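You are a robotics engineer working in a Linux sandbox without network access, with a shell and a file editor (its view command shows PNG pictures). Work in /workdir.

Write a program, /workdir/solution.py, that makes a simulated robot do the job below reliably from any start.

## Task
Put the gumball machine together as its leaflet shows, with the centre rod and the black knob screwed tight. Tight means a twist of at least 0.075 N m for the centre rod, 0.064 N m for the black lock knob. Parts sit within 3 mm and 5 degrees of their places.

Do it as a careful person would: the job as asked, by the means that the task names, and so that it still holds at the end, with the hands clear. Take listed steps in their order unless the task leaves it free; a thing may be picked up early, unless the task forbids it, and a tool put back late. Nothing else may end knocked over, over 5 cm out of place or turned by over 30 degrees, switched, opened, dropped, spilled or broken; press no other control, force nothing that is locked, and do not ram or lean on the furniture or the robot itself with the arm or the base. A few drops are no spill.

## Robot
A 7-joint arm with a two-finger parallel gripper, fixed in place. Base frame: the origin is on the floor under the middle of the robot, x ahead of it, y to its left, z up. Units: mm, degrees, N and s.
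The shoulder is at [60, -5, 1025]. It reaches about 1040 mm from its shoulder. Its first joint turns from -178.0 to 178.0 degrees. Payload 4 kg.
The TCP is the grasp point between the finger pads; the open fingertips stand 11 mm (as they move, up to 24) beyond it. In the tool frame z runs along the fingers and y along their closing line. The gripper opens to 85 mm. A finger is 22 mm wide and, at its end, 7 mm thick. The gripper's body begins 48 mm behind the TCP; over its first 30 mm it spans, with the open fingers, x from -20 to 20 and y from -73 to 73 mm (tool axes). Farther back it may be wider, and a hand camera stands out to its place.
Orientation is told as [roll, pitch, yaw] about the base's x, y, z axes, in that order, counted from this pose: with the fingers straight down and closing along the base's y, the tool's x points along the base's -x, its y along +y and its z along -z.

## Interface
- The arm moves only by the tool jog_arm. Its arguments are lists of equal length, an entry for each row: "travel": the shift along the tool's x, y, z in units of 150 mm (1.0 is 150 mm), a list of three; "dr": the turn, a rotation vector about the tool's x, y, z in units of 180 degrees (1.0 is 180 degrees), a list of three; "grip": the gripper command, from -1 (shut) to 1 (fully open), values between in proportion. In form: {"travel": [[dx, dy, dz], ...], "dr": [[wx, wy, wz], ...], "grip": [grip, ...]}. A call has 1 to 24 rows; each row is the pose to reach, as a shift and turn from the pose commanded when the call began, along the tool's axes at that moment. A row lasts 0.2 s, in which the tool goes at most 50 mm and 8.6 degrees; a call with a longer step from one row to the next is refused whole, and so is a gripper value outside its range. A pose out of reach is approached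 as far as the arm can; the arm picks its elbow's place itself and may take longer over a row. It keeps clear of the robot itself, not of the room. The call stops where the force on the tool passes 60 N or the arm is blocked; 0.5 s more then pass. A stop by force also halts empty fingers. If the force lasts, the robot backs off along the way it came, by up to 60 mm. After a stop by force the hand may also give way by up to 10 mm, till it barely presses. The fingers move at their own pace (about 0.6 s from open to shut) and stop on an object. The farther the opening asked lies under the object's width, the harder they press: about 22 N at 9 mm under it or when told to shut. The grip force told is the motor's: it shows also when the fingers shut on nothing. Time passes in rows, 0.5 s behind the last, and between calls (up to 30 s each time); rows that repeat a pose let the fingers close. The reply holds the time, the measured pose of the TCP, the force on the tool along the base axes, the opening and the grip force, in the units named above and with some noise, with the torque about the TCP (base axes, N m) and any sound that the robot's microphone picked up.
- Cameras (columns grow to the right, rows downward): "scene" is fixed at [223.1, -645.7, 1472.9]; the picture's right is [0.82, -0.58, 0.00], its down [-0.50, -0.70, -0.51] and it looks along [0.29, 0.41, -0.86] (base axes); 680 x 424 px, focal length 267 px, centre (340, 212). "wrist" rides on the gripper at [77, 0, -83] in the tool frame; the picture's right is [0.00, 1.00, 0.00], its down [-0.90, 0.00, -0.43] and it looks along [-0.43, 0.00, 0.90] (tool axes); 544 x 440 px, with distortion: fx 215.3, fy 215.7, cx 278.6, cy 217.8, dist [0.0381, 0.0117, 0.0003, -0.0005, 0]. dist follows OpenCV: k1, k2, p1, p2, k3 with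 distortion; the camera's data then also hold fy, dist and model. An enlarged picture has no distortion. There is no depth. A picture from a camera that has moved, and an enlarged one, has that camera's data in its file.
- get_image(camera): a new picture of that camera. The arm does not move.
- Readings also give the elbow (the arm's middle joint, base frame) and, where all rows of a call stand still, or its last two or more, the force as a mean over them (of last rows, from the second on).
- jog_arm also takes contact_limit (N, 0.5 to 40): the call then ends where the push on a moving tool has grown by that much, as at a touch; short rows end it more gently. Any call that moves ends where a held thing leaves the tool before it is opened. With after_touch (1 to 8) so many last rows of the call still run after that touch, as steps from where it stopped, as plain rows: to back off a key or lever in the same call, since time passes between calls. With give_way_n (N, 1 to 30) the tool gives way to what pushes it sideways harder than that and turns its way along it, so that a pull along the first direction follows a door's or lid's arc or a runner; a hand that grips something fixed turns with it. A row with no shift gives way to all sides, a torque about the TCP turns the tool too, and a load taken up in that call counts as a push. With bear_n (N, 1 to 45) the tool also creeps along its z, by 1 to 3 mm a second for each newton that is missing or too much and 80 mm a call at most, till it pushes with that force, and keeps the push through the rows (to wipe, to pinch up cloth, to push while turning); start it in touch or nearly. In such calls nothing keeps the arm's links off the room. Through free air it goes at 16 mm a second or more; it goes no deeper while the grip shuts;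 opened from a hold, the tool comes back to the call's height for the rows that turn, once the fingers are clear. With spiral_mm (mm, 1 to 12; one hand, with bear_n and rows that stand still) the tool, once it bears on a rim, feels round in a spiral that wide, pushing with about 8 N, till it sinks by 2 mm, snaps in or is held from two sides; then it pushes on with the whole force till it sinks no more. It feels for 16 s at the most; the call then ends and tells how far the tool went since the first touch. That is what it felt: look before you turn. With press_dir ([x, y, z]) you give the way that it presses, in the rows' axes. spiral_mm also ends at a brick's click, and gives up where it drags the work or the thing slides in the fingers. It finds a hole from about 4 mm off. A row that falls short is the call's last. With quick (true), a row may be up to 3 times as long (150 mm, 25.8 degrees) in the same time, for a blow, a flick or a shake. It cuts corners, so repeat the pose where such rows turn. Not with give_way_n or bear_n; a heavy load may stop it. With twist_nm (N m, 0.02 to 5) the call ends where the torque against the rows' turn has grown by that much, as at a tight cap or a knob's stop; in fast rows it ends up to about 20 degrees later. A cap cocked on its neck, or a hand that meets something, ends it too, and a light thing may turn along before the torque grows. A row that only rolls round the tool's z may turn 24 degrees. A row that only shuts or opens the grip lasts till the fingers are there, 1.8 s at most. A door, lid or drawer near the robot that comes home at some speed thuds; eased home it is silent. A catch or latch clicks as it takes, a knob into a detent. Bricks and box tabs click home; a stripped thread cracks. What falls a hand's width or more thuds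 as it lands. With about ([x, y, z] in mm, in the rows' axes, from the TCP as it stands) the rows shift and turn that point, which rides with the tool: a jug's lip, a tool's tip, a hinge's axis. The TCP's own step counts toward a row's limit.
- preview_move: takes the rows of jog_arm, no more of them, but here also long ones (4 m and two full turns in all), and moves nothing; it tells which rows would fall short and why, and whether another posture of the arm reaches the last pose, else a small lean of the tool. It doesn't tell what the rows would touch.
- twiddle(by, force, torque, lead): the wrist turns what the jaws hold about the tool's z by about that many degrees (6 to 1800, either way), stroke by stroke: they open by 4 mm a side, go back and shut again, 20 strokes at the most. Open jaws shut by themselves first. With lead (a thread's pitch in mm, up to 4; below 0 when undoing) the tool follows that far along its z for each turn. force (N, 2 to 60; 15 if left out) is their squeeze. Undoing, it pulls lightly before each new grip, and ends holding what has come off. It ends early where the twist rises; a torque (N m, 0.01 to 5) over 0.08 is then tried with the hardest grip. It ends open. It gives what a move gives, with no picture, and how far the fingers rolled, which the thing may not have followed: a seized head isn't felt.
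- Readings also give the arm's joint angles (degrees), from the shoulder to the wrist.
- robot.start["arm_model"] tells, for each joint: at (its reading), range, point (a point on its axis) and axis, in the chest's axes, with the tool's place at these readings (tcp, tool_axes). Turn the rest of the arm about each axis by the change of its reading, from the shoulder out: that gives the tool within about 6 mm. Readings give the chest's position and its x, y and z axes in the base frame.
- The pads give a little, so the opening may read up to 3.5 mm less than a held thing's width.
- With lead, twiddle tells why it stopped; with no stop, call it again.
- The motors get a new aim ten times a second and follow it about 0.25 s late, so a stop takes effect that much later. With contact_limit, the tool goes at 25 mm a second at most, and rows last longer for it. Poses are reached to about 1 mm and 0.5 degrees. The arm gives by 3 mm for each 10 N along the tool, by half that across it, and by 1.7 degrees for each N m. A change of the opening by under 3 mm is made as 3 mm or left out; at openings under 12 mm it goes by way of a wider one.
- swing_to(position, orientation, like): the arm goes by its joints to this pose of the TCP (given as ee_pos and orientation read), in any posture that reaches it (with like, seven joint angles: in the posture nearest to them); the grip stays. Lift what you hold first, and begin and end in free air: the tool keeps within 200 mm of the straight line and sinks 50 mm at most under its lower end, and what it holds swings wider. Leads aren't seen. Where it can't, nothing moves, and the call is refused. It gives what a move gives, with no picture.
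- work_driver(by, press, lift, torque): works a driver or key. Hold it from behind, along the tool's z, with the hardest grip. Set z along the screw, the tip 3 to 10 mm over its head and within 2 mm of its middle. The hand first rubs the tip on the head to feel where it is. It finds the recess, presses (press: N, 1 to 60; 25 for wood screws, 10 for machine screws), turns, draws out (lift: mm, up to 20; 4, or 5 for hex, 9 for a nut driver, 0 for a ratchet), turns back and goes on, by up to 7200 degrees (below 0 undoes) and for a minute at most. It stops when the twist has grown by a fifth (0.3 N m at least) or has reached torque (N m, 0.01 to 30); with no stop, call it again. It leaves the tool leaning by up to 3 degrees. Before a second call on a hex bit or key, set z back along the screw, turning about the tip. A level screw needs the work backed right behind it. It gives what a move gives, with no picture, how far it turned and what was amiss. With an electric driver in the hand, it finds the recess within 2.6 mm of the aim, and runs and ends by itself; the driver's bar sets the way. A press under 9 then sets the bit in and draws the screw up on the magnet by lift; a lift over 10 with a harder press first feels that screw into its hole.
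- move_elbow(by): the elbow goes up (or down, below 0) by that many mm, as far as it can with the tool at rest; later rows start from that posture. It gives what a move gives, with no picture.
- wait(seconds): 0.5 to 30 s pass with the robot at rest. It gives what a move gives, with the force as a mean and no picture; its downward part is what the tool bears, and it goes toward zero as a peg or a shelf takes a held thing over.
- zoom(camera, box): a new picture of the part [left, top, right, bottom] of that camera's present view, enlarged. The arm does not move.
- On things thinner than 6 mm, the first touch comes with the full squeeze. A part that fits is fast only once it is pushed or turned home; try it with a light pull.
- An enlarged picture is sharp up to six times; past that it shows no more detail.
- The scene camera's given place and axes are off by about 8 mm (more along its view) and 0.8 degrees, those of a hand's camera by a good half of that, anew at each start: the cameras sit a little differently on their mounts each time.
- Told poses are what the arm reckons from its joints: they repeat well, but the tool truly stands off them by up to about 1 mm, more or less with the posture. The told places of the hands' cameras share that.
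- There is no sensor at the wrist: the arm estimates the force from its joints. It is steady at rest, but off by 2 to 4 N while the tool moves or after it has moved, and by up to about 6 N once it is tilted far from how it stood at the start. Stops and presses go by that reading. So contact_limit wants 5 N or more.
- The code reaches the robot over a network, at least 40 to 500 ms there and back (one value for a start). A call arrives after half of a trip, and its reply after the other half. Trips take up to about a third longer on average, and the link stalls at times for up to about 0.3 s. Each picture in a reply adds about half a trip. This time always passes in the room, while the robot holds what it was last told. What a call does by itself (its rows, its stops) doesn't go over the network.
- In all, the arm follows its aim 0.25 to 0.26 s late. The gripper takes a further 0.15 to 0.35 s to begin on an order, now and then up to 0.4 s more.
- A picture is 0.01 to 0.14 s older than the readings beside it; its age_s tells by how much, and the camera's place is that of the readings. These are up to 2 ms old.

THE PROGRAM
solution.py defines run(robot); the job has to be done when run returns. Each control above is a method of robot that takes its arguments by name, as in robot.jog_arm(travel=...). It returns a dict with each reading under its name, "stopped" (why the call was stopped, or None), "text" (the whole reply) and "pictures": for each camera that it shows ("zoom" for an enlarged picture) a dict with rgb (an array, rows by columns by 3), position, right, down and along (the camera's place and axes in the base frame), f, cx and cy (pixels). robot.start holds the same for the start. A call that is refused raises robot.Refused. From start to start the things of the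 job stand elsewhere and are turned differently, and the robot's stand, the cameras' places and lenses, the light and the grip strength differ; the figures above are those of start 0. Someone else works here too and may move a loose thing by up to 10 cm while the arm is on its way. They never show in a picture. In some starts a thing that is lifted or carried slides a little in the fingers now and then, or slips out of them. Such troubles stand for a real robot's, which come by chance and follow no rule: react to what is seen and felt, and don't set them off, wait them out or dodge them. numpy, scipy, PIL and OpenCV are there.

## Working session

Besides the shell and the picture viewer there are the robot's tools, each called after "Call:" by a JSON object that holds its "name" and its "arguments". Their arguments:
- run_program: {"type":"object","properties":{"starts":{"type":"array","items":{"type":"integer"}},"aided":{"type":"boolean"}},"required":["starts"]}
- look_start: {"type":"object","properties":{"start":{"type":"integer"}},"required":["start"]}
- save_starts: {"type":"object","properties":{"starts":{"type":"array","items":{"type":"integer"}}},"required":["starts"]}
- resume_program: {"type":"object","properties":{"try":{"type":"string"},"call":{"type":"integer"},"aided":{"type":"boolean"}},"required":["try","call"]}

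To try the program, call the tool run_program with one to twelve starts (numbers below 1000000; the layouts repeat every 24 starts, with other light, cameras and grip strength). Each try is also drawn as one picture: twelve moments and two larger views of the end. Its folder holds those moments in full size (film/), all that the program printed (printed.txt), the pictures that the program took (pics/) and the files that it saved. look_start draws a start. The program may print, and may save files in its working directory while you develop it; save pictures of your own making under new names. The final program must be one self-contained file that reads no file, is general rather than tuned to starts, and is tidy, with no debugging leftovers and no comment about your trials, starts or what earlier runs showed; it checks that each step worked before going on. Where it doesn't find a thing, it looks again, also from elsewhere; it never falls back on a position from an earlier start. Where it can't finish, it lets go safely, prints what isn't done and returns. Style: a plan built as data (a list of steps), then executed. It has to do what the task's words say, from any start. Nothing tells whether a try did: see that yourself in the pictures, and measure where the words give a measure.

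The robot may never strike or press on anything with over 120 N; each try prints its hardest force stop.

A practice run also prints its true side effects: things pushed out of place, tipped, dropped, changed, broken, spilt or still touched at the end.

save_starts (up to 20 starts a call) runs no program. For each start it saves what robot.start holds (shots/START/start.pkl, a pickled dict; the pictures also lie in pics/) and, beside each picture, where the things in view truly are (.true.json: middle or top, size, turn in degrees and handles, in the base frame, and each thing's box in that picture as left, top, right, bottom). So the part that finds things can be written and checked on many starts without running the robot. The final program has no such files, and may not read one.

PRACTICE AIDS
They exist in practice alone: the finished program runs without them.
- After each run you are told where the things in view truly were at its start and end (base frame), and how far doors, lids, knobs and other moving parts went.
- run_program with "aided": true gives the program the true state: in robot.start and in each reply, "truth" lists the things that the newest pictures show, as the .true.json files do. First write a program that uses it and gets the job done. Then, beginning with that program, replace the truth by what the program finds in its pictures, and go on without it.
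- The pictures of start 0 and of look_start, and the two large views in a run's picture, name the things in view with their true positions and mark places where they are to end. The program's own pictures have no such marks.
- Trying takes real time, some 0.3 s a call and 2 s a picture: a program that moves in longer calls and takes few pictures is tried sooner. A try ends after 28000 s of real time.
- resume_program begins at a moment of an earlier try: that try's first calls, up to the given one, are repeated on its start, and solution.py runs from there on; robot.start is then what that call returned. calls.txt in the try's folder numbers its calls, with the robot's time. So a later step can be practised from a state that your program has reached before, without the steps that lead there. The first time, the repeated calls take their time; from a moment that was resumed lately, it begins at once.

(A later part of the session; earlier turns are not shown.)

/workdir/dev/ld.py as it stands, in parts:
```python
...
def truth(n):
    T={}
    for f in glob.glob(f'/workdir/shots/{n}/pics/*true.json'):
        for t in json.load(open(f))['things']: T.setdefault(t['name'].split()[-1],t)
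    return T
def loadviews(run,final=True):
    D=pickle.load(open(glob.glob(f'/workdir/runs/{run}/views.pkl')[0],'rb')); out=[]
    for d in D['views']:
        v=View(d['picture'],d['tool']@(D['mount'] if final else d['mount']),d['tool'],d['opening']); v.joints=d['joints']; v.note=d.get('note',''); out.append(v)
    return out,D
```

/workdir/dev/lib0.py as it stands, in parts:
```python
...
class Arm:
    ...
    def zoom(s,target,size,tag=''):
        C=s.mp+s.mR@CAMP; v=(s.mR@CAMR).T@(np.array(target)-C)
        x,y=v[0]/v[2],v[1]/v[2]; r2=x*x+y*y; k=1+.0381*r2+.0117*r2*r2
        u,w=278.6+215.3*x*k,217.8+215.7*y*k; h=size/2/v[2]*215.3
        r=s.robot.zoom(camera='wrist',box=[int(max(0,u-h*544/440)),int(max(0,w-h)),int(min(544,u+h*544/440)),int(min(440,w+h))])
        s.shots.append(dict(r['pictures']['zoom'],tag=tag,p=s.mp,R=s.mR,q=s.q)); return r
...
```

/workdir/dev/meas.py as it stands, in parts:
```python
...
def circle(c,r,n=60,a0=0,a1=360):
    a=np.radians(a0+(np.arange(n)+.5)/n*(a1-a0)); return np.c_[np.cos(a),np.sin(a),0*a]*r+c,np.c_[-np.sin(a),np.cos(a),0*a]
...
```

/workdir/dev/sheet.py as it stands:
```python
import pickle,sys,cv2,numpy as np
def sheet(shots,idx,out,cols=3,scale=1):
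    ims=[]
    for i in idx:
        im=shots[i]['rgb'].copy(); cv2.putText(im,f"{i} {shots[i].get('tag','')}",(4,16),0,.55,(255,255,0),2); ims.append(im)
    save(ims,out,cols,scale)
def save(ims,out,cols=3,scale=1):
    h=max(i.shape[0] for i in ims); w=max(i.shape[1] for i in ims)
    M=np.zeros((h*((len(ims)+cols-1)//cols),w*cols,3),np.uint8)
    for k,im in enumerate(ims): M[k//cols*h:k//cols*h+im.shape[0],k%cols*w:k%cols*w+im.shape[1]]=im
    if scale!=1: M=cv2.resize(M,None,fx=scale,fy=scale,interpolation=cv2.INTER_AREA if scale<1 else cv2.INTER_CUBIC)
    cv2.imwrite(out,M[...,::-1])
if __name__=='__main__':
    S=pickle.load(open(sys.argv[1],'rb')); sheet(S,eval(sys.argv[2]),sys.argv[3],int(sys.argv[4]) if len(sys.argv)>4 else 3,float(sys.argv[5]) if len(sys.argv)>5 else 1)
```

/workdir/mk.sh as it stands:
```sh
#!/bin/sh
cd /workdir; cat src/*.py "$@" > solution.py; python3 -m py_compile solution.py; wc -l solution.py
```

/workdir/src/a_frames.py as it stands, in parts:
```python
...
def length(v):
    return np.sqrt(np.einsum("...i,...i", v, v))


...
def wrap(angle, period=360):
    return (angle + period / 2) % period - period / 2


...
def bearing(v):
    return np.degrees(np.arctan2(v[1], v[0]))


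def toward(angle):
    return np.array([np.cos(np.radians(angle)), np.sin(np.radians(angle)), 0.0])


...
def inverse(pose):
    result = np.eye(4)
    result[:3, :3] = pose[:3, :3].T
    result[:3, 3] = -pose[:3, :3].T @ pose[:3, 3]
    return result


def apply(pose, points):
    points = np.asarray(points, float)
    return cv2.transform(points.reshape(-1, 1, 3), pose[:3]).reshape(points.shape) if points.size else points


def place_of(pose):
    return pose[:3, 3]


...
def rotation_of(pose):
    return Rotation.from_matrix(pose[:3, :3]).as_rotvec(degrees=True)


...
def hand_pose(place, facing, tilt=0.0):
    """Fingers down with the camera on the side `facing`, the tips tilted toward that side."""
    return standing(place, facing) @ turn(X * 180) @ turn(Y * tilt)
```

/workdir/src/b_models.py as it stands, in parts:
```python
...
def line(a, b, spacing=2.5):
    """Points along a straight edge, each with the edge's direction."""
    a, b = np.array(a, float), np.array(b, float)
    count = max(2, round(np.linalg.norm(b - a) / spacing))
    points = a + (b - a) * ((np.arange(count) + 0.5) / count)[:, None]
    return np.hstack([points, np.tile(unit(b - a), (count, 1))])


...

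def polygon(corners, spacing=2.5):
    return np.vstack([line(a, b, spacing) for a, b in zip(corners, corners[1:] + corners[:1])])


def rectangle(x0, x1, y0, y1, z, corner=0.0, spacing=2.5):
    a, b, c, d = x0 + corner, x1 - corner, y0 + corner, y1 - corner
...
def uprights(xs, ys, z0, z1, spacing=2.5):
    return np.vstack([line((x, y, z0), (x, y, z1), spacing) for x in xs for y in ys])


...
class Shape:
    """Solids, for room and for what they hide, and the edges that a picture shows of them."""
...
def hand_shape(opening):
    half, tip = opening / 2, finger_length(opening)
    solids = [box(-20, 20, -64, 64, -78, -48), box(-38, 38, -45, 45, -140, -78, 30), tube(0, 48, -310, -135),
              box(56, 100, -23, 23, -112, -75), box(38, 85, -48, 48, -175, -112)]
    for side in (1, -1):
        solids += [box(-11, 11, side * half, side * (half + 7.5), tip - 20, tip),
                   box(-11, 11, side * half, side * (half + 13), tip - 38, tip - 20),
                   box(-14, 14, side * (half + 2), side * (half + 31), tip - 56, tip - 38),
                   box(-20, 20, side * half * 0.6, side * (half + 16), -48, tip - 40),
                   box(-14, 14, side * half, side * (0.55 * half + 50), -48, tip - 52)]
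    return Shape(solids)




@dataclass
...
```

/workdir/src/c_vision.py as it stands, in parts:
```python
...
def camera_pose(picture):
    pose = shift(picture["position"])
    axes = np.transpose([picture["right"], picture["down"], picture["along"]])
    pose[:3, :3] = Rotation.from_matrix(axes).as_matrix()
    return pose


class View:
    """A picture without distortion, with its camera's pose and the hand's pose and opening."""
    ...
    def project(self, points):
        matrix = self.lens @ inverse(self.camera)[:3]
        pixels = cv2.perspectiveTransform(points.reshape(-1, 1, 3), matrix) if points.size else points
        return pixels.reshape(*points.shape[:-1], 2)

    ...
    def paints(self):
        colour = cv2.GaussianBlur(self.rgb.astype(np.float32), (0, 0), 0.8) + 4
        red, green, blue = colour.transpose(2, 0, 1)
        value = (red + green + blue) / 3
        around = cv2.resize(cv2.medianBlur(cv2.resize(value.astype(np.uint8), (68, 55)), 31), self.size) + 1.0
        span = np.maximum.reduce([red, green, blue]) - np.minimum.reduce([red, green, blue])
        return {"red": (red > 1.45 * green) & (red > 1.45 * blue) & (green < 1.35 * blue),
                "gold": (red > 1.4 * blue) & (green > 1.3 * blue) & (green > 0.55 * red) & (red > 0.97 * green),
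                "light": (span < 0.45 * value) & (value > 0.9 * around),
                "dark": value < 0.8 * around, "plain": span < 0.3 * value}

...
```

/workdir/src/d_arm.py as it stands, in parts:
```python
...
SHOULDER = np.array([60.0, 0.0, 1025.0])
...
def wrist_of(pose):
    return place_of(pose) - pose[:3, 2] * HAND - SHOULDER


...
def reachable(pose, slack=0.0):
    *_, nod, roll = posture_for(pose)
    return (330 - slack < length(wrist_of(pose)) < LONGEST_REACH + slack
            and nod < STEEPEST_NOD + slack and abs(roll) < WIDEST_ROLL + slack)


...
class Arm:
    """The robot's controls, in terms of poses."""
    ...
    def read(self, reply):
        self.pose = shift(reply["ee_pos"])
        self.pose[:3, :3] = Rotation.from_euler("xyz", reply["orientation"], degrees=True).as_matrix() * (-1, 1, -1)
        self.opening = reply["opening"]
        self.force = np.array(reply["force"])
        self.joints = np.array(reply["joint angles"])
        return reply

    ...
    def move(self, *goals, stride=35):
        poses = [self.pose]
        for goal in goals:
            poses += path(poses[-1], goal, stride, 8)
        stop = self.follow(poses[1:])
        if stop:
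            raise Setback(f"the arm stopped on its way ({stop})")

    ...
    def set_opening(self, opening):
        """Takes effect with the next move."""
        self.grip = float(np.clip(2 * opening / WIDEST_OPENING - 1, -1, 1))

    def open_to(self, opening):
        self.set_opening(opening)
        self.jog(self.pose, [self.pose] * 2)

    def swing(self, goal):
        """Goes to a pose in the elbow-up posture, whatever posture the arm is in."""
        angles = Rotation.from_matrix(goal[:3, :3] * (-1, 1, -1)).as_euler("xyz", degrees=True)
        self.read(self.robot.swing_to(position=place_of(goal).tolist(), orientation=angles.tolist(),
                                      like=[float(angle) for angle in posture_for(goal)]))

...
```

```bash
cd /workdir && cat src/d_arm.py src/e_room.py src/f_job.py dev/tail.py dev/ld.py dev/t4.py
```

```text
# ------------------------------------------------------------------------------------- arm

SHOULDER = np.array([60.0, 0.0, 1025.0])
UPPER_ARM, FOREARM, HAND = 420.8, 314.4, 309.5
LONGEST_REACH, STEEPEST_NOD, WIDEST_ROLL = 724, 110, 162
WIDEST_OPENING = 85.2


def wrist_of(pose):
    return place_of(pose) - pose[:3, 2] * HAND - SHOULDER


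def facing_of(pose):
    """The side of the hand on which the camera is."""
    return bearing(pose[:3, 0] + np.cross(Z, pose[:3, 1]))


def roll_of(pose):
    return wrap(facing_of(pose) - bearing(wrist_of(pose)))


def posture_for(pose):
    """Roughly the joints' angles at a pose, with the elbow up."""
    def corner(a, b, opposite):
        return np.degrees(np.arccos(np.clip((a * a + b * b - opposite ** 2) / (2 * a * b), -1, 1)))

    wrist = wrist_of(pose)
    lift = angle_between(wrist, Z) - corner(UPPER_ARM, length(wrist), FOREARM)
    bend = 180 - corner(UPPER_ARM, FOREARM, length(wrist))
    forearm = toward(bearing(wrist)) * np.sin(np.radians(lift + bend)) + Z * np.cos(np.radians(lift + bend))
    return [bearing(wrist), lift, 0, bend, 0, angle_between(forearm, pose[:3, 2]), roll_of(pose)]


def reachable(pose, slack=0.0):
    *_, nod, roll = posture_for(pose)
    return (330 - slack < length(wrist_of(pose)) < LONGEST_REACH + slack
            and nod < STEEPEST_NOD + slack and abs(roll) < WIDEST_ROLL + slack)


def drawn_in(pose):
    """The pose, drawn toward the robot as far as the arm's length calls for."""
    wrist = wrist_of(pose)
    allowed = np.sqrt(max((LONGEST_REACH - 4) ** 2 - wrist[2] ** 2, 0))
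    return shift(toward(bearing(wrist)) * min(0, allowed - length(wrist[:2]))) @ pose


def path(start, goal, stride, twist):
    """Poses on the straight way to a goal, rolling the way round that the last joint allows."""
    spin = roll_of(goal) - roll_of(start) + wrap(bearing(wrist_of(goal)) - bearing(wrist_of(start)))
    swing = rotation_of(inverse(start) @ turn(Z * -spin) @ goal)
    way = place_of(goal) - place_of(start)
    count = int(max(length(way) / stride, (abs(spin) + length(swing)) / twist)) + 1
    return [shift(way * share) @ turn(Z * spin * share, place_of(start)) @ start @ turn(swing * share)
            for share in np.arange(1, count + 1) / count]


class Arm:
    """The robot's controls, in terms of poses."""

    def __init__(self, robot):
        self.robot = robot
        self.grip = 1.0
        self.read(robot.start)
        self.lens = robot.start["pictures"]["wrist"]
        self.mount = inverse(self.pose) @ camera_pose(self.lens)

    def read(self, reply):
        self.pose = shift(reply["ee_pos"])
        self.pose[:3, :3] = Rotation.from_euler("xyz", reply["orientation"], degrees=True).as_matrix() * (-1, 1, -1)
        self.opening = reply["opening"]
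        self.force = np.array(reply["force"])
        self.joints = np.array(reply["joint angles"])
        return reply

    def jog(self, start, poses, **options):
        """Runs rows to poses reckoned from `start`; tells why they stopped, if they did."""
        steps = [inverse(start) @ pose for pose in poses]
        reply = self.read(self.robot.jog_arm(travel=[(place_of(step) / 150).tolist() for step in steps],
                                             dr=[(rotation_of(step) / 180).tolist() for step in steps],
                                             grip=[self.grip] * len(steps), **options))
        return reply["stopped"] or ("out of reach" if "out of reach" in reply["text"] else None)

    def follow(self, poses, **options):
        start = self.pose
        for part in np.array_split(poses, len(poses) // 23 + 1):
            stop = self.jog(start, [*part, part[-1]], **options)
            if stop:
                return stop
            start = part[-1]
        return None

    def move(self, *goals, stride=35):
        poses = [self.pose]
        for goal in goals:
            poses += path(poses[-1], goal, stride, 8)
        stop = self.follow(poses[1:])
        if stop:
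            raise Setback(f"the arm stopped on its way ({stop})")

    def trim(self, goal):
        """Takes up what is left of the way to a goal."""
        for _ in range(3):
            distance, angle = gap_between(self.pose, goal)
            if distance < 0.3 and angle < 0.25:
                return
            self.move(goal, stride=10)

    def feel(self, goal, limit=7, stride=5):
        """Moves toward a goal until something is touched; tells whether something was."""
        return self.follow(path(self.pose, goal, stride, 3), contact_limit=limit) is not None

    def set_opening(self, opening):
        """Takes effect with the next move."""
        self.grip = float(np.clip(2 * opening / WIDEST_OPENING - 1, -1, 1))

    def open_to(self, opening):
        self.set_opening(opening)
        self.jog(self.pose, [self.pose] * 2)

    def swing(self, goal):
        """Goes to a pose in the elbow-up posture, whatever posture the arm is in."""
        angles = Rotation.from_matrix(goal[:3, :3] * (-1, 1, -1)).as_euler("xyz", degrees=True)
        self.read(self.robot.swing_to(position=place_of(goal).tolist(), orientation=angles.tolist(),
                                      like=[float(angle) for angle in posture_for(goal)]))

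    def view(self, point, width):
        """A picture by the hand camera, enlarged so that it spans `width` at a point."""
        camera = self.pose @ self.mount
        whole = View(self.lens, camera)
        half = whole.size / 2 * np.clip(width * whole.scale(point) / whole.size[1], 0.15, 1)
        middle = np.clip(whole.project(point), half, whole.size - half)
        frame = np.rint([*(middle - half), *(middle + half)]).astype(int).tolist()
        return View(self.robot.zoom(camera="wrist", box=frame)["pictures"]["zoom"], camera, self.pose, self.opening)

    def vantage(self, point, distance, facing, tilt):
        """The hand's pose from which the camera sees a point clear of the fingers."""
        pose = hand_pose(point, facing, tilt)
        sight = (pose @ self.mount @ turn(X * 14))[:3, 2]
        return drawn_in(shift(-sight * distance) @ pose @ shift(-place_of(self.mount)))


# ------------------------------------------------------------------------------------ room

TRAYS = ("first tray", "second tray")
FURNISHINGS = (*TRAYS, "leaflet")
FRONT_PARTS = ("chute", "coin mechanism")
PLAINEST_FIRST = ("hopper", "lid", "dosing wheel", "brush plate", "coin mechanism", "globe", "chute", "knob",
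                  "centre rod")
TRAY_FLOOR = 4


class Room:
    """What is known to stand on the table, and the ways past it."""

    def __init__(self):
        self.table = 740.0      # a common height, until the camera has measured it
        self.things = {}

    def others(self, *names):
        return [thing for name, thing in self.things.items() if name not in names]

    def level(self, point):
        on_tray = any(self.things[name].covers(point[None])[0] for name in TRAYS if name in self.things)
        return self.table + TRAY_FLOOR * on_tray

    def refit(self, name, pose, views, spread=5.0):
        """Fits a thing that rests near a pose to the views that show it."""
        shape = SHAPES[name]
        middle = apply(pose, shape.centre)
        blinds = [(thing.shape, thing.pose, 0.0) for thing in self.others(name, "globe", *FURNISHINGS)]
        if name in FURNISHINGS:
            return fit(shape, pose, views, (3 * spread, 3 * spread, 0, 0, 0, spread), blinds)
        views = [view for view in views if view.shows(view.project(middle))]
        tips = name in FRONT_PARTS
        return fit(shape, pose, views, (spread, spread, 4, 8 * tips, 0, 1.4 * spread * bool(shape.period)), blinds,
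                   axes=pose @ shift(shape.centre), give=(0, 0, 0, 1, 1, 0))

    def locate(self, name, views):
        """Searches views for a thing, wherever it lies; tells whether it was found."""
        shape = SHAPES[name]
        large = name == "body" or name in FURNISHINGS
        rest = shift(Z * (self.table + (0 if large else 8 if name == "centre rod" else 2.5)))
        taken = self.others(name) if large else self.others(name, *TRAYS)
        guesses = distinct(shape, [guess for view in views for guess in scan(shape, rest, view, taken)], 6)
        poses = [pose for _, pose in guesses]
        if shape.disc:
            poses = [best_turned(shape, self.refit(name, pose, views).pose, views, 8) for pose in poses[:2]]
        fits = [self.refit(name, pose, views) for pose in poses]
        fits = [found for found in fits if found.seen > 0.4
                and all(Thing(shape, found.pose).room_to(thing, 0) > -3.4 for thing in taken)]
        best = max(fits, key=lambda found: found.support, default=None)
        self.notes = sorted(fits, key=lambda found: -found.support)
        if best is None or best.support < shape.faint:
            return False
        self.things[name] = Thing(shape, best.pose)
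        return True

    def clearance(self, movers, pose, obstacles, cap):
        """The least room that things riding with a pose have to the obstacles and the table."""
        movers = [Thing(mover.shape, pose @ mover.pose) for mover in movers]
        return min([cap] + [mover.bottom - self.table for mover in movers]
                   + [mover.room_to(thing, cap) for mover in movers for thing in obstacles])

    def route(self, start, goal, movers, obstacles):
        """Poses that lead to a goal clear of the obstacles, as low as will do."""
        margin = min(self.clearance(movers, end, obstacles, 16) for end in (start, goal)) - 1.5

        def free(*stops):
            return all(reachable(pose, 6) and self.clearance(movers, pose, obstacles, 16) > margin
                       for a, b in zip(stops, stops[1:]) for pose in path(a, b, 12, 8))

        def raised(pose, level, inward):
            rise = Z * max(level - pose[2, 3], 0)
            return drawn_in(shift(rise - toward(bearing(wrist_of(pose))) * inward) @ pose)

        if free(start, goal):
            return [goal]
        lowest = min(start[2, 3], goal[2, 3])
        for inward in (0, 70, 150):
            for level in np.arange(lowest + 25, self.table + 420, 25):
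                vias = [raised(end, level, inward) for end in (start, goal)]
                if free(*vias) and free(start, vias[0]) and free(vias[1], goal):
                    return [*vias, goal]
        return None


# ------------------------------------------------------------------------------------- job

class Job:
    def __init__(self, robot):
        self.robot = robot
        self.arm = Arm(robot)
        self.room = Room()
        self.load = None

    def movers(self):
        hand = Thing(hand_shape(round(self.arm.opening)), np.eye(4))
        return [hand] if self.load is None else [hand, self.load]

    def travel(self, *goals):
        """Goes to the first of some poses that can be reached without touching anything."""
        movers, obstacles = self.movers(), self.room.others()
        for goal in goals:
            if reachable(goal) and self.room.clearance(movers, goal, obstacles, 16) > 3:
                route = self.room.route(self.arm.pose, goal, movers, obstacles)
                if route:
                    return self.arm.move(*route, stride=40 if self.load is None else 25)
        raise Setback("no free way was found")

    def look(self, point, width, distance, aside=0, tilt=8):
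        """Takes the camera over a point and pictures its surroundings."""
        outward = bearing(point - SHOULDER)
        self.travel(*(self.arm.vantage(point, distance + farther, outward + aside, tilt)
                      for farther in (0, 30, 60, 100, 150)))
        return self.arm.view(point, width)

    def find_body(self):
        shape, arm = SHAPES["body"], self.arm
        scene = self.robot.start["pictures"]["scene"]
        guess = scan(shape, shift(Z * self.room.table), View(scene, camera_pose(scene)))[0][1]
        outward = bearing(place_of(guess) - SHOULDER)
        arm.swing(hand_pose(SHOULDER + toward(outward) * 450 + Z * 50, outward))
        view = self.look(apply(guess, Z * 94), 330, 300)
        found = max((fit(shape, pose, [view], (10, 10, 30, 0, 0, 6)) for _, pose in scan(shape, guess, view)),
                    key=lambda found: found.support)
        self.room.things["body"] = Thing(shape, found.pose)

    def calibrate(self):
        body, arm = self.room.things["body"], self.arm
        views = [self.look(apply(body.pose, Z * 100), 150, distance, aside, tilt) for distance, aside, tilt in
                 ((200, 0, 0), (200, -95, 0), (210, -55, 35), (230, 0, 30), (210, 55, 35), (200, 95, 0))]
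        poses = [fit(body.shape, body.pose, [view], (12, 12, 12, 0, 0, 4), give=(0, 0, 0, 1, 1, 0)).pose for view in views]
        scores = [sum(judge(body.shape, pose @ turn(Z * yaw), [view]).support for pose, view in zip(poses, views)) for yaw in (0, 90, 180, 270)]
        poses = [pose @ turn(Z * 90 * np.argmax(scores)) for pose in poses]
        poses[0] = standing(place_of(poses[0]), yaw_of(poses[0]))
        for _ in range(2):
            arm.mount, body.pose, error = calibrate(body.shape, poses, views, arm.mount)
            fits = [fit(body.shape, body.pose, [view], (1.5, 1.5, 1.5, 0, 0, 1)) for view in views]
            poses = [found.pose for found in fits]
        self.room.table = body.pose[2, 3]
        print(round(self.room.table, 1), round(error, 2), end=' ')

    def survey(self):
        room = self.room
        centre = place_of(room.things["body"].pose)
        outward = bearing(centre - SHOULDER)
        wide = [self.look(centre + toward(outward) * out, 2000, 420, tilt=tilt) for out, tilt in ((60, 28), (-60, 12))]
        for name in FURNISHINGS:
            note(room, name, room.locate(name, wide))
        trays = [room.things[name] for name in TRAYS if name in room.things]
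        along = trays[0].pose[:3, 1]
        spots = [tray.middle + along * step for tray in trays for step in (-75, 75)]
        middle = np.mean(spots, 0)
        spots += [middle + along * step for step in (-130, 130)]
        spots.sort(key=lambda spot: bearing(spot - SHOULDER))
        views = [self.look(spot, 320, 330) for spot in spots]
        for name in PLAINEST_FIRST:
            note(room, name, room.locate(name, views))
        for name in TRAYS:
            room.things[name].pose = room.refit(name, room.things[name].pose, views, 2).pose
        _STATE["things"] = {name: thing.pose for name, thing in room.things.items()}


def note(room, name, ok):
    print(name.split()[0], [round(f.support, 2) for f in room.notes[:2]], "" if ok else "MISS", end=" ")


def run(robot):
    job = Job(robot)
    job.find_body()
    job.calibrate()
    job.survey()


import pickle, time, traceback
np.set_printoptions(suppress=True, precision=2, linewidth=170)
_VIEWS = []
_view = Arm.view
def view(self, *a, **k):
    v = _view(self, *a, **k)
    _VIEWS.append(dict(picture=dict(rgb=v.rgb, f=v.lens[0,0], fy=v.lens[1,1], cx=v.lens[0,2]+.5, cy=v.lens[1,2]+.5), tool=v.tool, opening=v.opening, mount=self.mount, joints=self.joints))
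    _STATE['mount'] = self.mount
    return v
Arm.view = view
_STATE = {}
_run = run
def run(robot):
    t = time.time()
    try:
        _run(robot)
    except Exception:
        traceback.print_exc(file=__import__('sys').stdout)
    pickle.dump(dict(views=_VIEWS, **_STATE), open('views.pkl', 'wb'))
    print('real', round(time.time() - t), 'cpu', round(time.process_time()), 'MB', __import__('resource').getrusage(0).ru_maxrss // 1024)
import glob,sys,pickle,time
sys.path.insert(0,'/workdir/dev')
exec(''.join(open(f).read() for f in sorted(glob.glob('/workdir/src/*.py'))))
from sheet import save
np.set_printoptions(suppress=True,precision=2,linewidth=170)
MOUNT0=np.eye(4); MOUNT0[:3,3]=[77,0,-83]; MOUNT0[:3,:3]=np.array([[0,1,0],[-0.9026,0,-0.4305],[-0.4305,0,0.9026]]).T
def oldview(s,mount=MOUNT0,told=False):
    T=np.eye(4);T[:3,:3]=s['R'];T[:3,3]=s['p']
    if told:
        C=np.eye(4);C[:3,:3]=np.array([s['right'],s['down'],s['along']]).T;C[:3,3]=s['position'];T=C@inverse(MOUNT0)
    return View(s,T@mount,T,85)
def overlay(view,items,scale=1,text='',gain=1,blinds=()):
    im=cv2.resize(view.rgb,None,fx=scale,fy=scale,interpolation=cv2.INTER_CUBIC)
    if gain!=1: im=np.clip((im-np.median(im))*gain+110,0,255).astype(np.uint8)
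    for shape,pose in items:
        for u in view.project(edges_in_view(shape,pose,view,blinds)[0][:,:3]):
            cv2.circle(im,tuple((((u+.5)*scale-.5)*16).astype(int)),12,(0,255,255),-1,cv2.LINE_AA,4)
    cv2.putText(im,text,(4,16),0,.55,(255,255,0),2); return im
import json
def truth(n):
    T={}
    for f in glob.glob(f'/workdir/shots/{n}/pics/*true.json'):
        for t in json.load(open(f))['things']: T.setdefault(t['name'].split()[-1],t)
    return T
def loadviews(run,final=True):
    D=pickle.load(open(glob.glob(f'/workdir/runs/{run}/views.pkl')[0],'rb')); out=[]
    for d in D['views']:
        v=View(d['picture'],d['tool']@(D['mount'] if final else d['mount']),d['tool'],d['opening']); v.joints=d['joints']; v.note=d.get('note',''); out.append(v)
    return out,D
exec(open('/workdir/dev/ld.py').read())
import resource
KEY={'chute':'chute','coin mechanism':'mechanism','hopper':'hopper','dosing wheel':'wheel','brush plate':'plate','centre rod':'rod','globe':'globe','lid':'lid','knob':'knob'}
for run in sys.argv[1:]:
    V,_=loadviews(run); n=int(run.split('start')[1])%24; T=truth(n); Zs=V[9:15]; W=V[7:9]
    R=Room(); tb=T['body']; R.things['body']=Thing(SHAPES['body'],fit(SHAPES['body'],standing([*tb['centre'][:2],740],tb['yaw'])@shift(Y*3),V[1:4],(2,2,1,0,0,1)).pose); out=[]; t=time.time(); del V
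    for name in FURNISHINGS+PLAINEST_FIRST:
        shape=SHAPES[name]; t1=time.time()
        ok=R.locate(name,W if name in FURNISHINGS else Zs)
        if not R.notes: out.append(name+' NONE'); continue
        f=R.notes[0]; m=apply(f.pose,shape.centre)
        rival=max([g.support for g in R.notes if length(apply(g.pose,shape.centre)-m)>6 or abs(wrap(yaw_of(g.pose)-yaw_of(f.pose),shape.period or 1))>20]+[0])
        s=f"{name[:4]} {f.support*100:.0f}/{rival*100:.0f}"+('' if ok else ' MISS')
        if KEY.get(name) in T:
            e=length(m[:2]-T[KEY[name]]['centre'][:2]); y=wrap(yaw_of(f.pose)-T[KEY[name]]['yaw'],shape.period or 1)
            if e>3 or abs(y)>2: s+=f' ERR {e:.0f} {y:.0f}'
        out.append(s+(f' ({time.time()-t1:.0f}s)' if len(sys.argv)==2 else ''))
    print(n,'|'.join(out),f'{time.time()-t:.0f}s',resource.getrusage(0).ru_maxrss//1024,'MB',flush=True)
    pickle.dump({k:v.pose for k,v in R.things.items()},open(f'tmp/room{n}.pkl','wb'))
    items=[(t.shape,t.pose) for t in R.things.values()]
    save([overlay(v,items) for v in Zs],f'tmp/s{n}.png',3)
```

```bash
cd /workdir && ls runs && (python3 dev/t4.py 010_start0 010_start2 010_start8 010_start9 010_start7 > tmp/a.txt 2>&1 & python3 dev/t4.py 010_start10 010_start13 010_start14 010_start15 > tmp/b.txt 2>&1; wait); cat tmp/a.txt tmp/b.txt
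```

```text
002_start0
003_start0
004_start0
005_start0
006_start6
007_start6
008_start19
008_start4
009_start1
009_start11
009_start17
009_start19
009_start4
009_start6
010_start0
010_start10
010_start12
010_start13
010_start14
010_start15
010_start2
010_start3
010_start5
010_start7
010_start8
010_start9
0 firs 55/41|seco 36/31|leaf 68/29|hopp 69/13|lid 74/41|dosi 79/35|brus 71/17|coin 49/39|glob 47/34|chut 61/42|knob 66/30|cent 49/25 23s 235 MB
2 firs 53/42|seco 42/34|leaf 63/62|hopp 69/28|lid 73/26|dosi 77/36|brus 73/18|coin 57/46|glob 48/33|chut 60/42|knob 62/25|cent 54/21 22s 236 MB
8 firs 46/34|seco 33/28|leaf 67/39|hopp 65/27|lid 72/23|dosi 77/37|brus 71/30|coin 54/42|glob 40/20|chut 55/34|knob 65/24|cent 49/25 23s 238 MB
9 firs 54/45|seco 45/35|leaf 68/39|hopp 66/27|lid 74/40|dosi 77/35|brus 73/27|coin 59/53|glob 46/20|chut 63/39|knob 63/33|cent 49/23 23s 242 MB
7 firs 47/36|seco 36/23|leaf 68/23|hopp 64/28|lid 72/35|dosi 77/37|brus 70/17|coin 25/22 MISS|glob 43/14|chut 58/40|knob 61/25|cent 55/20 16s 242 MB
10 firs 48/38|seco 38/35|leaf 69/33|hopp 63/26|lid 72/19|dosi 77/36|brus 71/23|coin 53/42|glob 44/22|chut 53/38|knob 63/23|cent 52/23 23s 228 MB
13 firs 55/42|seco 37/28|leaf 72/25|hopp 65/27|lid 76/19|dosi 79/35|brus 72/25|coin 55/42|glob 43/19|chut 58/36|knob 58/27|cent 48/29 22s 236 MB
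14 firs 55/38|seco 36/28|leaf 72/32|hopp 63/27|lid 71/11|dosi 77/34|brus 63/11|coin 46/45|glob 42/22|chut 49/37|knob 52/22|cent 39/23 24s 238 MB
15 firs 55/41|seco 41/35|leaf 67/33|hopp 64/19|lid 74/40|dosi 78/35|brus 70/27|coin 58/42|glob 41/36|chut 53/50|knob 60/22|cent 49/18 22s 238 MB
```

View /workdir/start0/pics/000_scene.png

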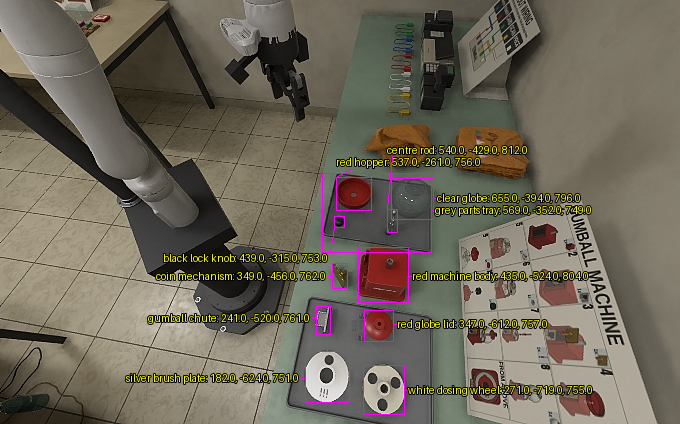

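View /workdir/tmp/s7.png

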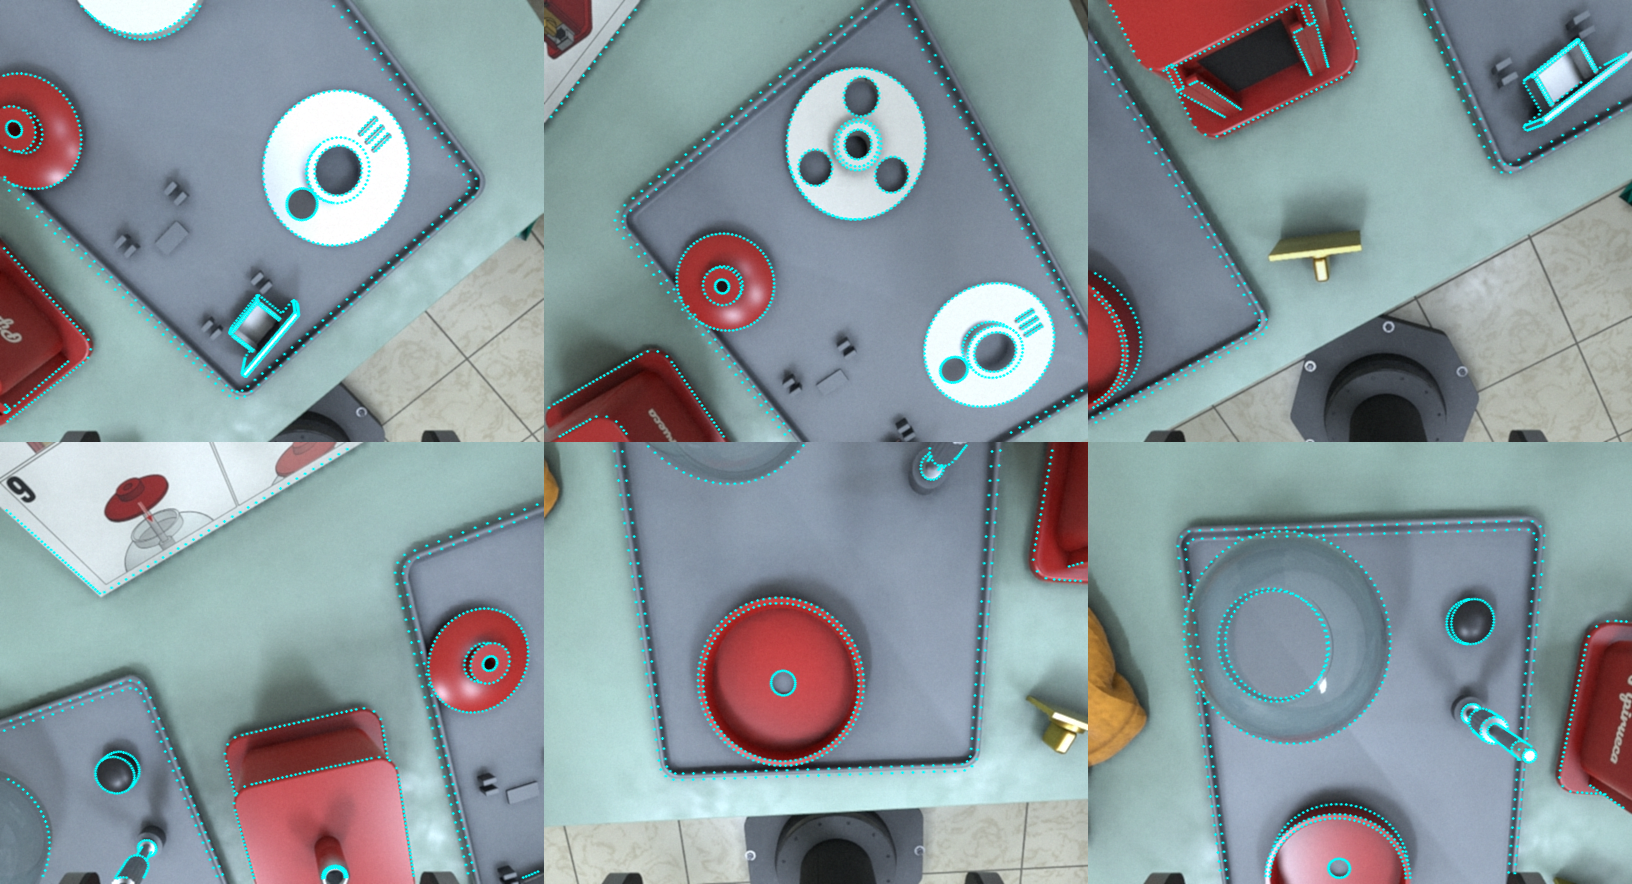

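```bash
cd /workdir && cat > dev/t5.py <<'E'
exec(open('/workdir/dev/ld.py').read())
ims=[]
for run in ('010_start7','010_start14','010_start0','010_start9','010_start15','010_start2'):
    V,_=loadviews(run); n=int(run.split('start')[1]); T=truth(n); c=np.array(T['mechanism']['centre'])
    v=max(V[9:15],key=lambda v:-length(v.project(c)-v.size/2)); u=v.project(c).astype(int)
    x0,y0=np.clip(u-60,0,v.size-120); sl=np.s_[y0:y0+120,x0:x0+120]
    ims.append(cv2.resize(v.rgb[sl],None,fx=2,fy=2)); 
    ims.append(cv2.resize(np.dstack([v.paints['gold'][sl].astype(np.uint8)*255]*3),None,fx=2,fy=2))
    if n==7: print(v.rgb[u[1]-12:u[1]+20:3,u[0]].tolist(), v.rgb[u[1]-12:u[1]+5:2,u[0]-20].tolist())
save(ims,'tmp/a.png',6)
E
python3 dev/t5.py
```

```text
[[93, 93, 54], [243, 253, 191], [237, 243, 175], [155, 144, 88], [152, 134, 74], [241, 250, 206], [240, 250, 217], [240, 250, 224], [241, 251, 231], [240, 254, 238], [243, 250, 235]] [[83, 85, 57], [88, 89, 51], [201, 205, 153], [242, 250, 192], [231, 238, 189], [130, 143, 120], [110, 129, 126], [113, 133, 135], [121, 143, 144]]
```

View /workdir/tmp/a.png

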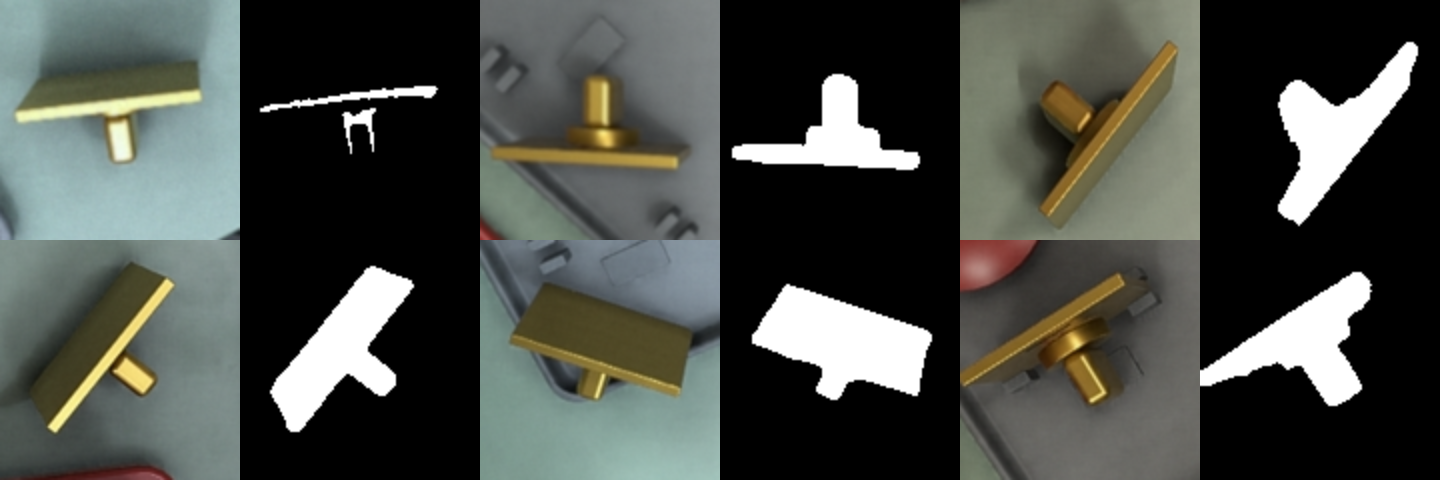

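```bash
cd /workdir && python3 - <<'E'
import re
s=open('src/c_vision.py').read()
s=s.replace('''        return {"red": (red > 1.45 * green) & (red > 1.45 * blue) & (green < 1.35 * blue),
                "gold": (red > 1.4 * blue) & (green > 1.3 * blue) & (green > 0.55 * red) & (red > 0.97 * green),
''','''        gold = (red > 1.35 * blue) & (green > 1.3 * blue) & (green > 0.55 * red) & (red > 0.92 * green)
        glare = (value > 1.3 * around) & (cv2.blur(gold.astype(np.float32), (13, 13)) > 0.05)
        return {"red": (red > 1.45 * green) & (red > 1.45 * blue) & (green < 1.35 * blue), "gold": gold | glare,
''')
open('src/c_vision.py','w').write(s)
s=open('src/b_models.py').read()
s=s.replace('''def polygon(corners, spacing=2.5):
    return np.vstack([line(a, b, spacing) for a, b in zip(corners, corners[1:] + corners[:1])])


''','').replace("    return Shape(solids)\n\n\n\n","    return Shape(solids)\n\n")
open('src/b_models.py','w').write(s)
E
python3 dev/t4.py 010_start7 010_start14; python3 - <<'E'
exec(open('/workdir/dev/ld.py').read())
T=truth(0); print({k:(v['centre'],v.get('size'),v['yaw']) for k,v in T.items() if k in('body','tray','chute','mechanism')}, list(T))
for n in range(20):
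    T=truth(n); s=f'{n:2d}'
    for k in ('body','chute','mechanism'):
        if k in T:
            c=np.array(T[k]['centre'])-SHOULDER; s+=f" {k[:4]} r{length(c[:2]):4.0f} b{bearing(c):4.0f} back{wrap(T[k]['yaw']+90-bearing(c)):5.0f}"
    s+=' '+' '.join(f"{k[:2]}{length((np.array(T[k]['centre'])-SHOULDER)[:2]):.0f}" for k in ('hopper','wheel','plate','rod','globe','lid','knob') if k in T)
    print(s)
E
```

```text
7 firs 47/36|seco 36/23|leaf 68/23|hopp 64/28|lid 72/35|dosi 77/37|brus 70/17|coin 54/49|glob 43/14|chut 58/40|knob 61/25|cent 55/20 16s 238 MB
14 firs 55/38|seco 36/28|leaf 72/32|hopp 63/27|lid 71/11|dosi 77/34|brus 63/11|coin 46/45|glob 42/22|chut 49/37|knob 52/22|cent 39/23 18s 238 MB
{'body': ([435.0, -524.0, 804.0], [120.0, 126.0, 129.0], -134.0), 'chute': ([241.0, -520.0, 761.0], [60.0, 28.0, 35.0], -135.0), 'mechanism': ([349.0, -456.0, 762.0], [60.0, 28.0, 47.0], 84.0), 'tray': ([569.0, -352.0, 749.0], [240.0, 320.0, 18.0], -136.0)} ['body', 'chute', 'mechanism', 'hopper', 'wheel', 'plate', 'globe', 'lid', 'rod', 'knob', 'tray']
 0 body r 644 b -54 back   10 chut r 551 b -71 back   26 mech r 540 b -58 back -128 ho544 wh749 pl636 ro644 gl714 li676 kn493
 1 body r 616 b -67 back   15 chut r 554 b -87 back -151 mech r 629 b -81 back   37 ho419 wh807 pl669 ro554 gl594 li713 kn627
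 2 body r 543 b -54 back    5 chut r 499 b -72 back   25 mech r 578 b -69 back   22 ho470 wh698 pl585 ro573 gl642 li642 kn414
 3 body r 641 b -52 back    6 chut r 534 b -72 back -166 mech r 676 b -66 back -156 ho544 wh747 pl633 ro645 gl699 li764 kn602
 4 body r 649 b -53 back   -0 chut r 553 b -70 back   26 mech r 509 b -55 back -106 ho547 wh752 pl638 ro645 gl723 li725 kn474
 5 body r 547 b -55 back   21 chut r 462 b -76 back   31 mech r 428 b -65 back  138 ho432 wh688 pl575 ro518 gl572 li630 kn467
 6 body r 671 b -62 back -178 chut r 505 b -64 back   99 mech r 512 b -72 back  -42 ho541 wh763 pl641 ro625 gl686 li718 kn558
 7 body r 620 b -67 back   16 chut r 587 b -87 back -130 mech r 458 b -71 back    3 ho458 wh824 pl695 ro593 gl637 li737 kn653
 8 body r 686 b -57 back   29 chut r 511 b -64 back   90 mech r 649 b -71 back   26 ho538 wh823 pl666 ro643 gl710 li741 kn548
 9 body r 575 b -54 back    9 chut r 452 b -54 back -102 mech r 684 b -56 back   56 ho496 wh734 pl619 ro583 gl636 li658 kn629
10 body r 547 b -54 back   -6 chut r 407 b -57 back   66 mech r 537 b -71 back   26 ho451 wh663 pl556 ro549 gl595 li630 kn446
11 body r 604 b -55 back   13 chut r 427 b -53 back  -56 mech r 548 b -69 back    5 ho501 wh686 pl584 ro596 gl644 li655 kn546
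12 body r 625 b -62 back -158 chut r 503 b -67 back   94 mech r 577 b -80 back  -86 ho486 wh809 pl660 ro607 gl663 li692 kn498
13 body r 583 b -64 back   13 chut r 426 b -65 back  -69 mech r 589 b -80 back   35 ho424 wh722 pl624 ro545 gl566 li706 kn375
14 body r 492 b -68 back -161 chut r 649 b -75 back  150 mech r 546 b -81 back  169 ho442 wh725 pl609 ro553 gl588 li657 kn503
15 body r 626 b -49 back    6 chut r 498 b -52 back   52 mech r 505 b -62 back  -26 ho559 wh775 pl620 ro644 gl699 li676 kn697
16 body r 631 b -57 back    6 chut r 748 b -67 back -168 mech r 489 b -61 back   38 ho481 wh778 pl629 ro590 gl628 li672 kn678
17 body r 616 b -62 back  102 chut r 424 b -73 back   80 mech r 571 b -79 back -101 ho461 wh767 pl632 ro579 gl608 li659 kn501
18 body r 563 b -71 back  105 chut r 588 b -86 back   41 mech r 654 b -81 back   36 ho464 wh790 pl692 ro601 gl636 li742 kn682
19 body r 629 b -53 back   11 chut r 499 b -59 back -142 mech r 538 b -69 back  -87 ho543 wh798 pl636 ro633 gl706 li723 kn700
```

```bash
cd /workdir && cat > dev/p1.py <<'E'

def run(robot):
    import pickle
    arm = Arm(robot)
    arm.swing(hand_pose(SHOULDER + toward(-55) * 450 + Z * 0, -55))
    for z in (1000, 1025):
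        for r in (630, 645, 660, 675, 690):
            goal = hand_pose(SHOULDER * (1, 1, 0) + toward(-55) * r + Z * z, -55)
            step = inverse(arm.pose) @ goal
            rep = robot.preview_move(travel=[(place_of(step) / 150).tolist()], dr=[(rotation_of(step) / 180).tolist()], grip=[1])
            print(z, r, reachable(goal), round(length(wrist_of(goal))), rep["text"][:130].replace("\n", " "))
    out = []
    for facing, tilt, op in ((-150, 0, 85), (-60, 0, 30), (30, 0, 10), (-150, 60, 40), (30, 40, 60)):
        arm.set_opening(op)
        goal = hand_pose(np.array([420, -420, 1060.]), facing, tilt)
        if not reachable(goal): print('skip', facing, tilt); continue
        arm.move(goal); arm.open_to(op)
        sc = robot.start["pictures"]["scene"]
        u = View(sc, camera_pose(sc)).project(apply(arm.pose, [30, 0, -90]))
        box = [int(u[0] - 110), max(0, int(u[1] - 90)), int(u[0] + 110), max(0, int(u[1] - 90)) + 180]
        out.append((robot.zoom(camera="scene", box=box)["pictures"]["zoom"], arm.pose, arm.opening))
    pickle.dump(out, open("hand.pkl", "wb"))
E
./mk.sh dev/p1.py
```

```text
1066 solution.py
```

Call:
{"name": "run_program", "arguments": {"starts": [0]}}

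```text
start 0: the program ran to its end; ended at 26 s after 23 calls; force stops 0; side effects: none; picture: runs/011_start0/film.png
truly, at the start (base frame, mm): red machine body middle [435.0, -524.0, 804.0], turned -134.0 degrees; gumball chute middle [241.0, -520.0, 761.0], turned -135.0 degrees; coin mechanism middle [349.0, -456.0, 762.0], turned 84.0 degrees; red hopper middle [537.0, -261.0, 756.0], turned -136.0 degrees; white dosing wheel middle [271.0, -719.0, 755.0], turned -135.0 degrees; silver brush plate middle [182.0, -624.0, 751.0], turned -135.0 degrees; clear globe middle [655.0, -394.0, 796.0], turned 172.0 degrees; red globe lid middle [347.0, -612.0, 757.0], turned -62.0 degrees; centre rod middle [540.0, -429.0, 812.0], turned -136.0 degrees; black lock knob middle [439.0, -315.0, 753.0], turned 93.0 degrees; grey parts tray middle [569.0, -352.0, 749.0], turned -136.0 degrees
truly, at the end (base frame, mm): red machine body middle [435.0, -524.0, 804.0], turned -134.0 degrees; gumball chute middle [241.0, -520.0, 761.0], turned -135.0 degrees; coin mechanism middle [349.0, -456.0, 762.0], turned 84.0 degrees; red hopper middle [537.0, -261.0, 756.0], turned -136.0 degrees; white dosing wheel middle [271.0, -719.0, 755.0], turned -135.0 degrees; silver brush plate middle [182.0, -624.0, 751.0], turned -135.0 degrees; clear globe middle [655.0, -394.0, 796.0], turned 172.0 degrees; red globe lid middle [347.0, -612.0, 757.0], turned -62.0 degrees; centre rod middle [540.0, -429.0, 812.0], turned -136.0 degrees; black lock knob middle [439.0, -315.0, 753.0], turned 93.0 degrees; grey parts tray middle [569.0, -352.0, 749.0], turned -136.0 degrees; grey parts tray middle [272.0, -647.0, 748.0], turned -135.0 degrees
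1000 630 True 691 every row is in reach
1000 645 True 705 every row is in reach
1000 660 True 719 every row is in reach
1000 675 False 733 every row is in reach
1000 690 False 746 would fall short: row 1 (row 1: joint 4 at its end (1 is at the shoulder); short by 11.0 mm and 0.0 degrees; no clear posture reac
1025 630 True 702 every row is in reach
1025 645 True 715 every row is in reach
1025 660 False 729 every row is in reach
1025 675 False 743 would fall short: row 1 (row 1: joint 4 at its end (1 is at the shoulder); short by 7.0 mm and 0.0 degrees; no clear posture reach
1025 690 False 756 would fall short: row 1 (row 1: joint 4 at its end (1 is at the shoulder); short by 23.0 mm and 0.0 degrees; no clear posture reac
skip -150 60
```

```bash
cd /workdir && cat > dev/t6.py <<'E'
exec(open('/workdir/dev/ld.py').read())
D=pickle.load(open('runs/011_start0/hand.pkl','rb')); ims=[]
for pic,pose,op in D:
    v=View(pic,camera_pose(pic)); im=np.clip((v.rgb/255.)**0.6*255,0,255).astype(np.uint8).copy()
    im=cv2.resize(im,None,fx=1.5,fy=1.5)
    for x,y,z,dx,dy,dz,c,_ in hand_shape(round(op)).solids:
        e=[rectangle(x-dx,x+dx,y-dy,y+dy,z+s*dz,min(c,dx-.01,dy-.01),1.5) for s in (1,-1)]
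        if not c: e.append(uprights((x-dx,x+dx),(y-dy,y+dy),z-dz,z+dz,1.5))
        for u in v.project(apply(pose,np.vstack(e)[:,:3])):
            cv2.circle(im,tuple((u*1.5).astype(int)),0,(0,255,255) if x<30 else (255,0,0),-1)
    ims.append(im)
print(ims[0].shape)
save(ims,'tmp/a.png',2)
E
python3 dev/t6.py
```

```text
(636, 1020, 3)
```

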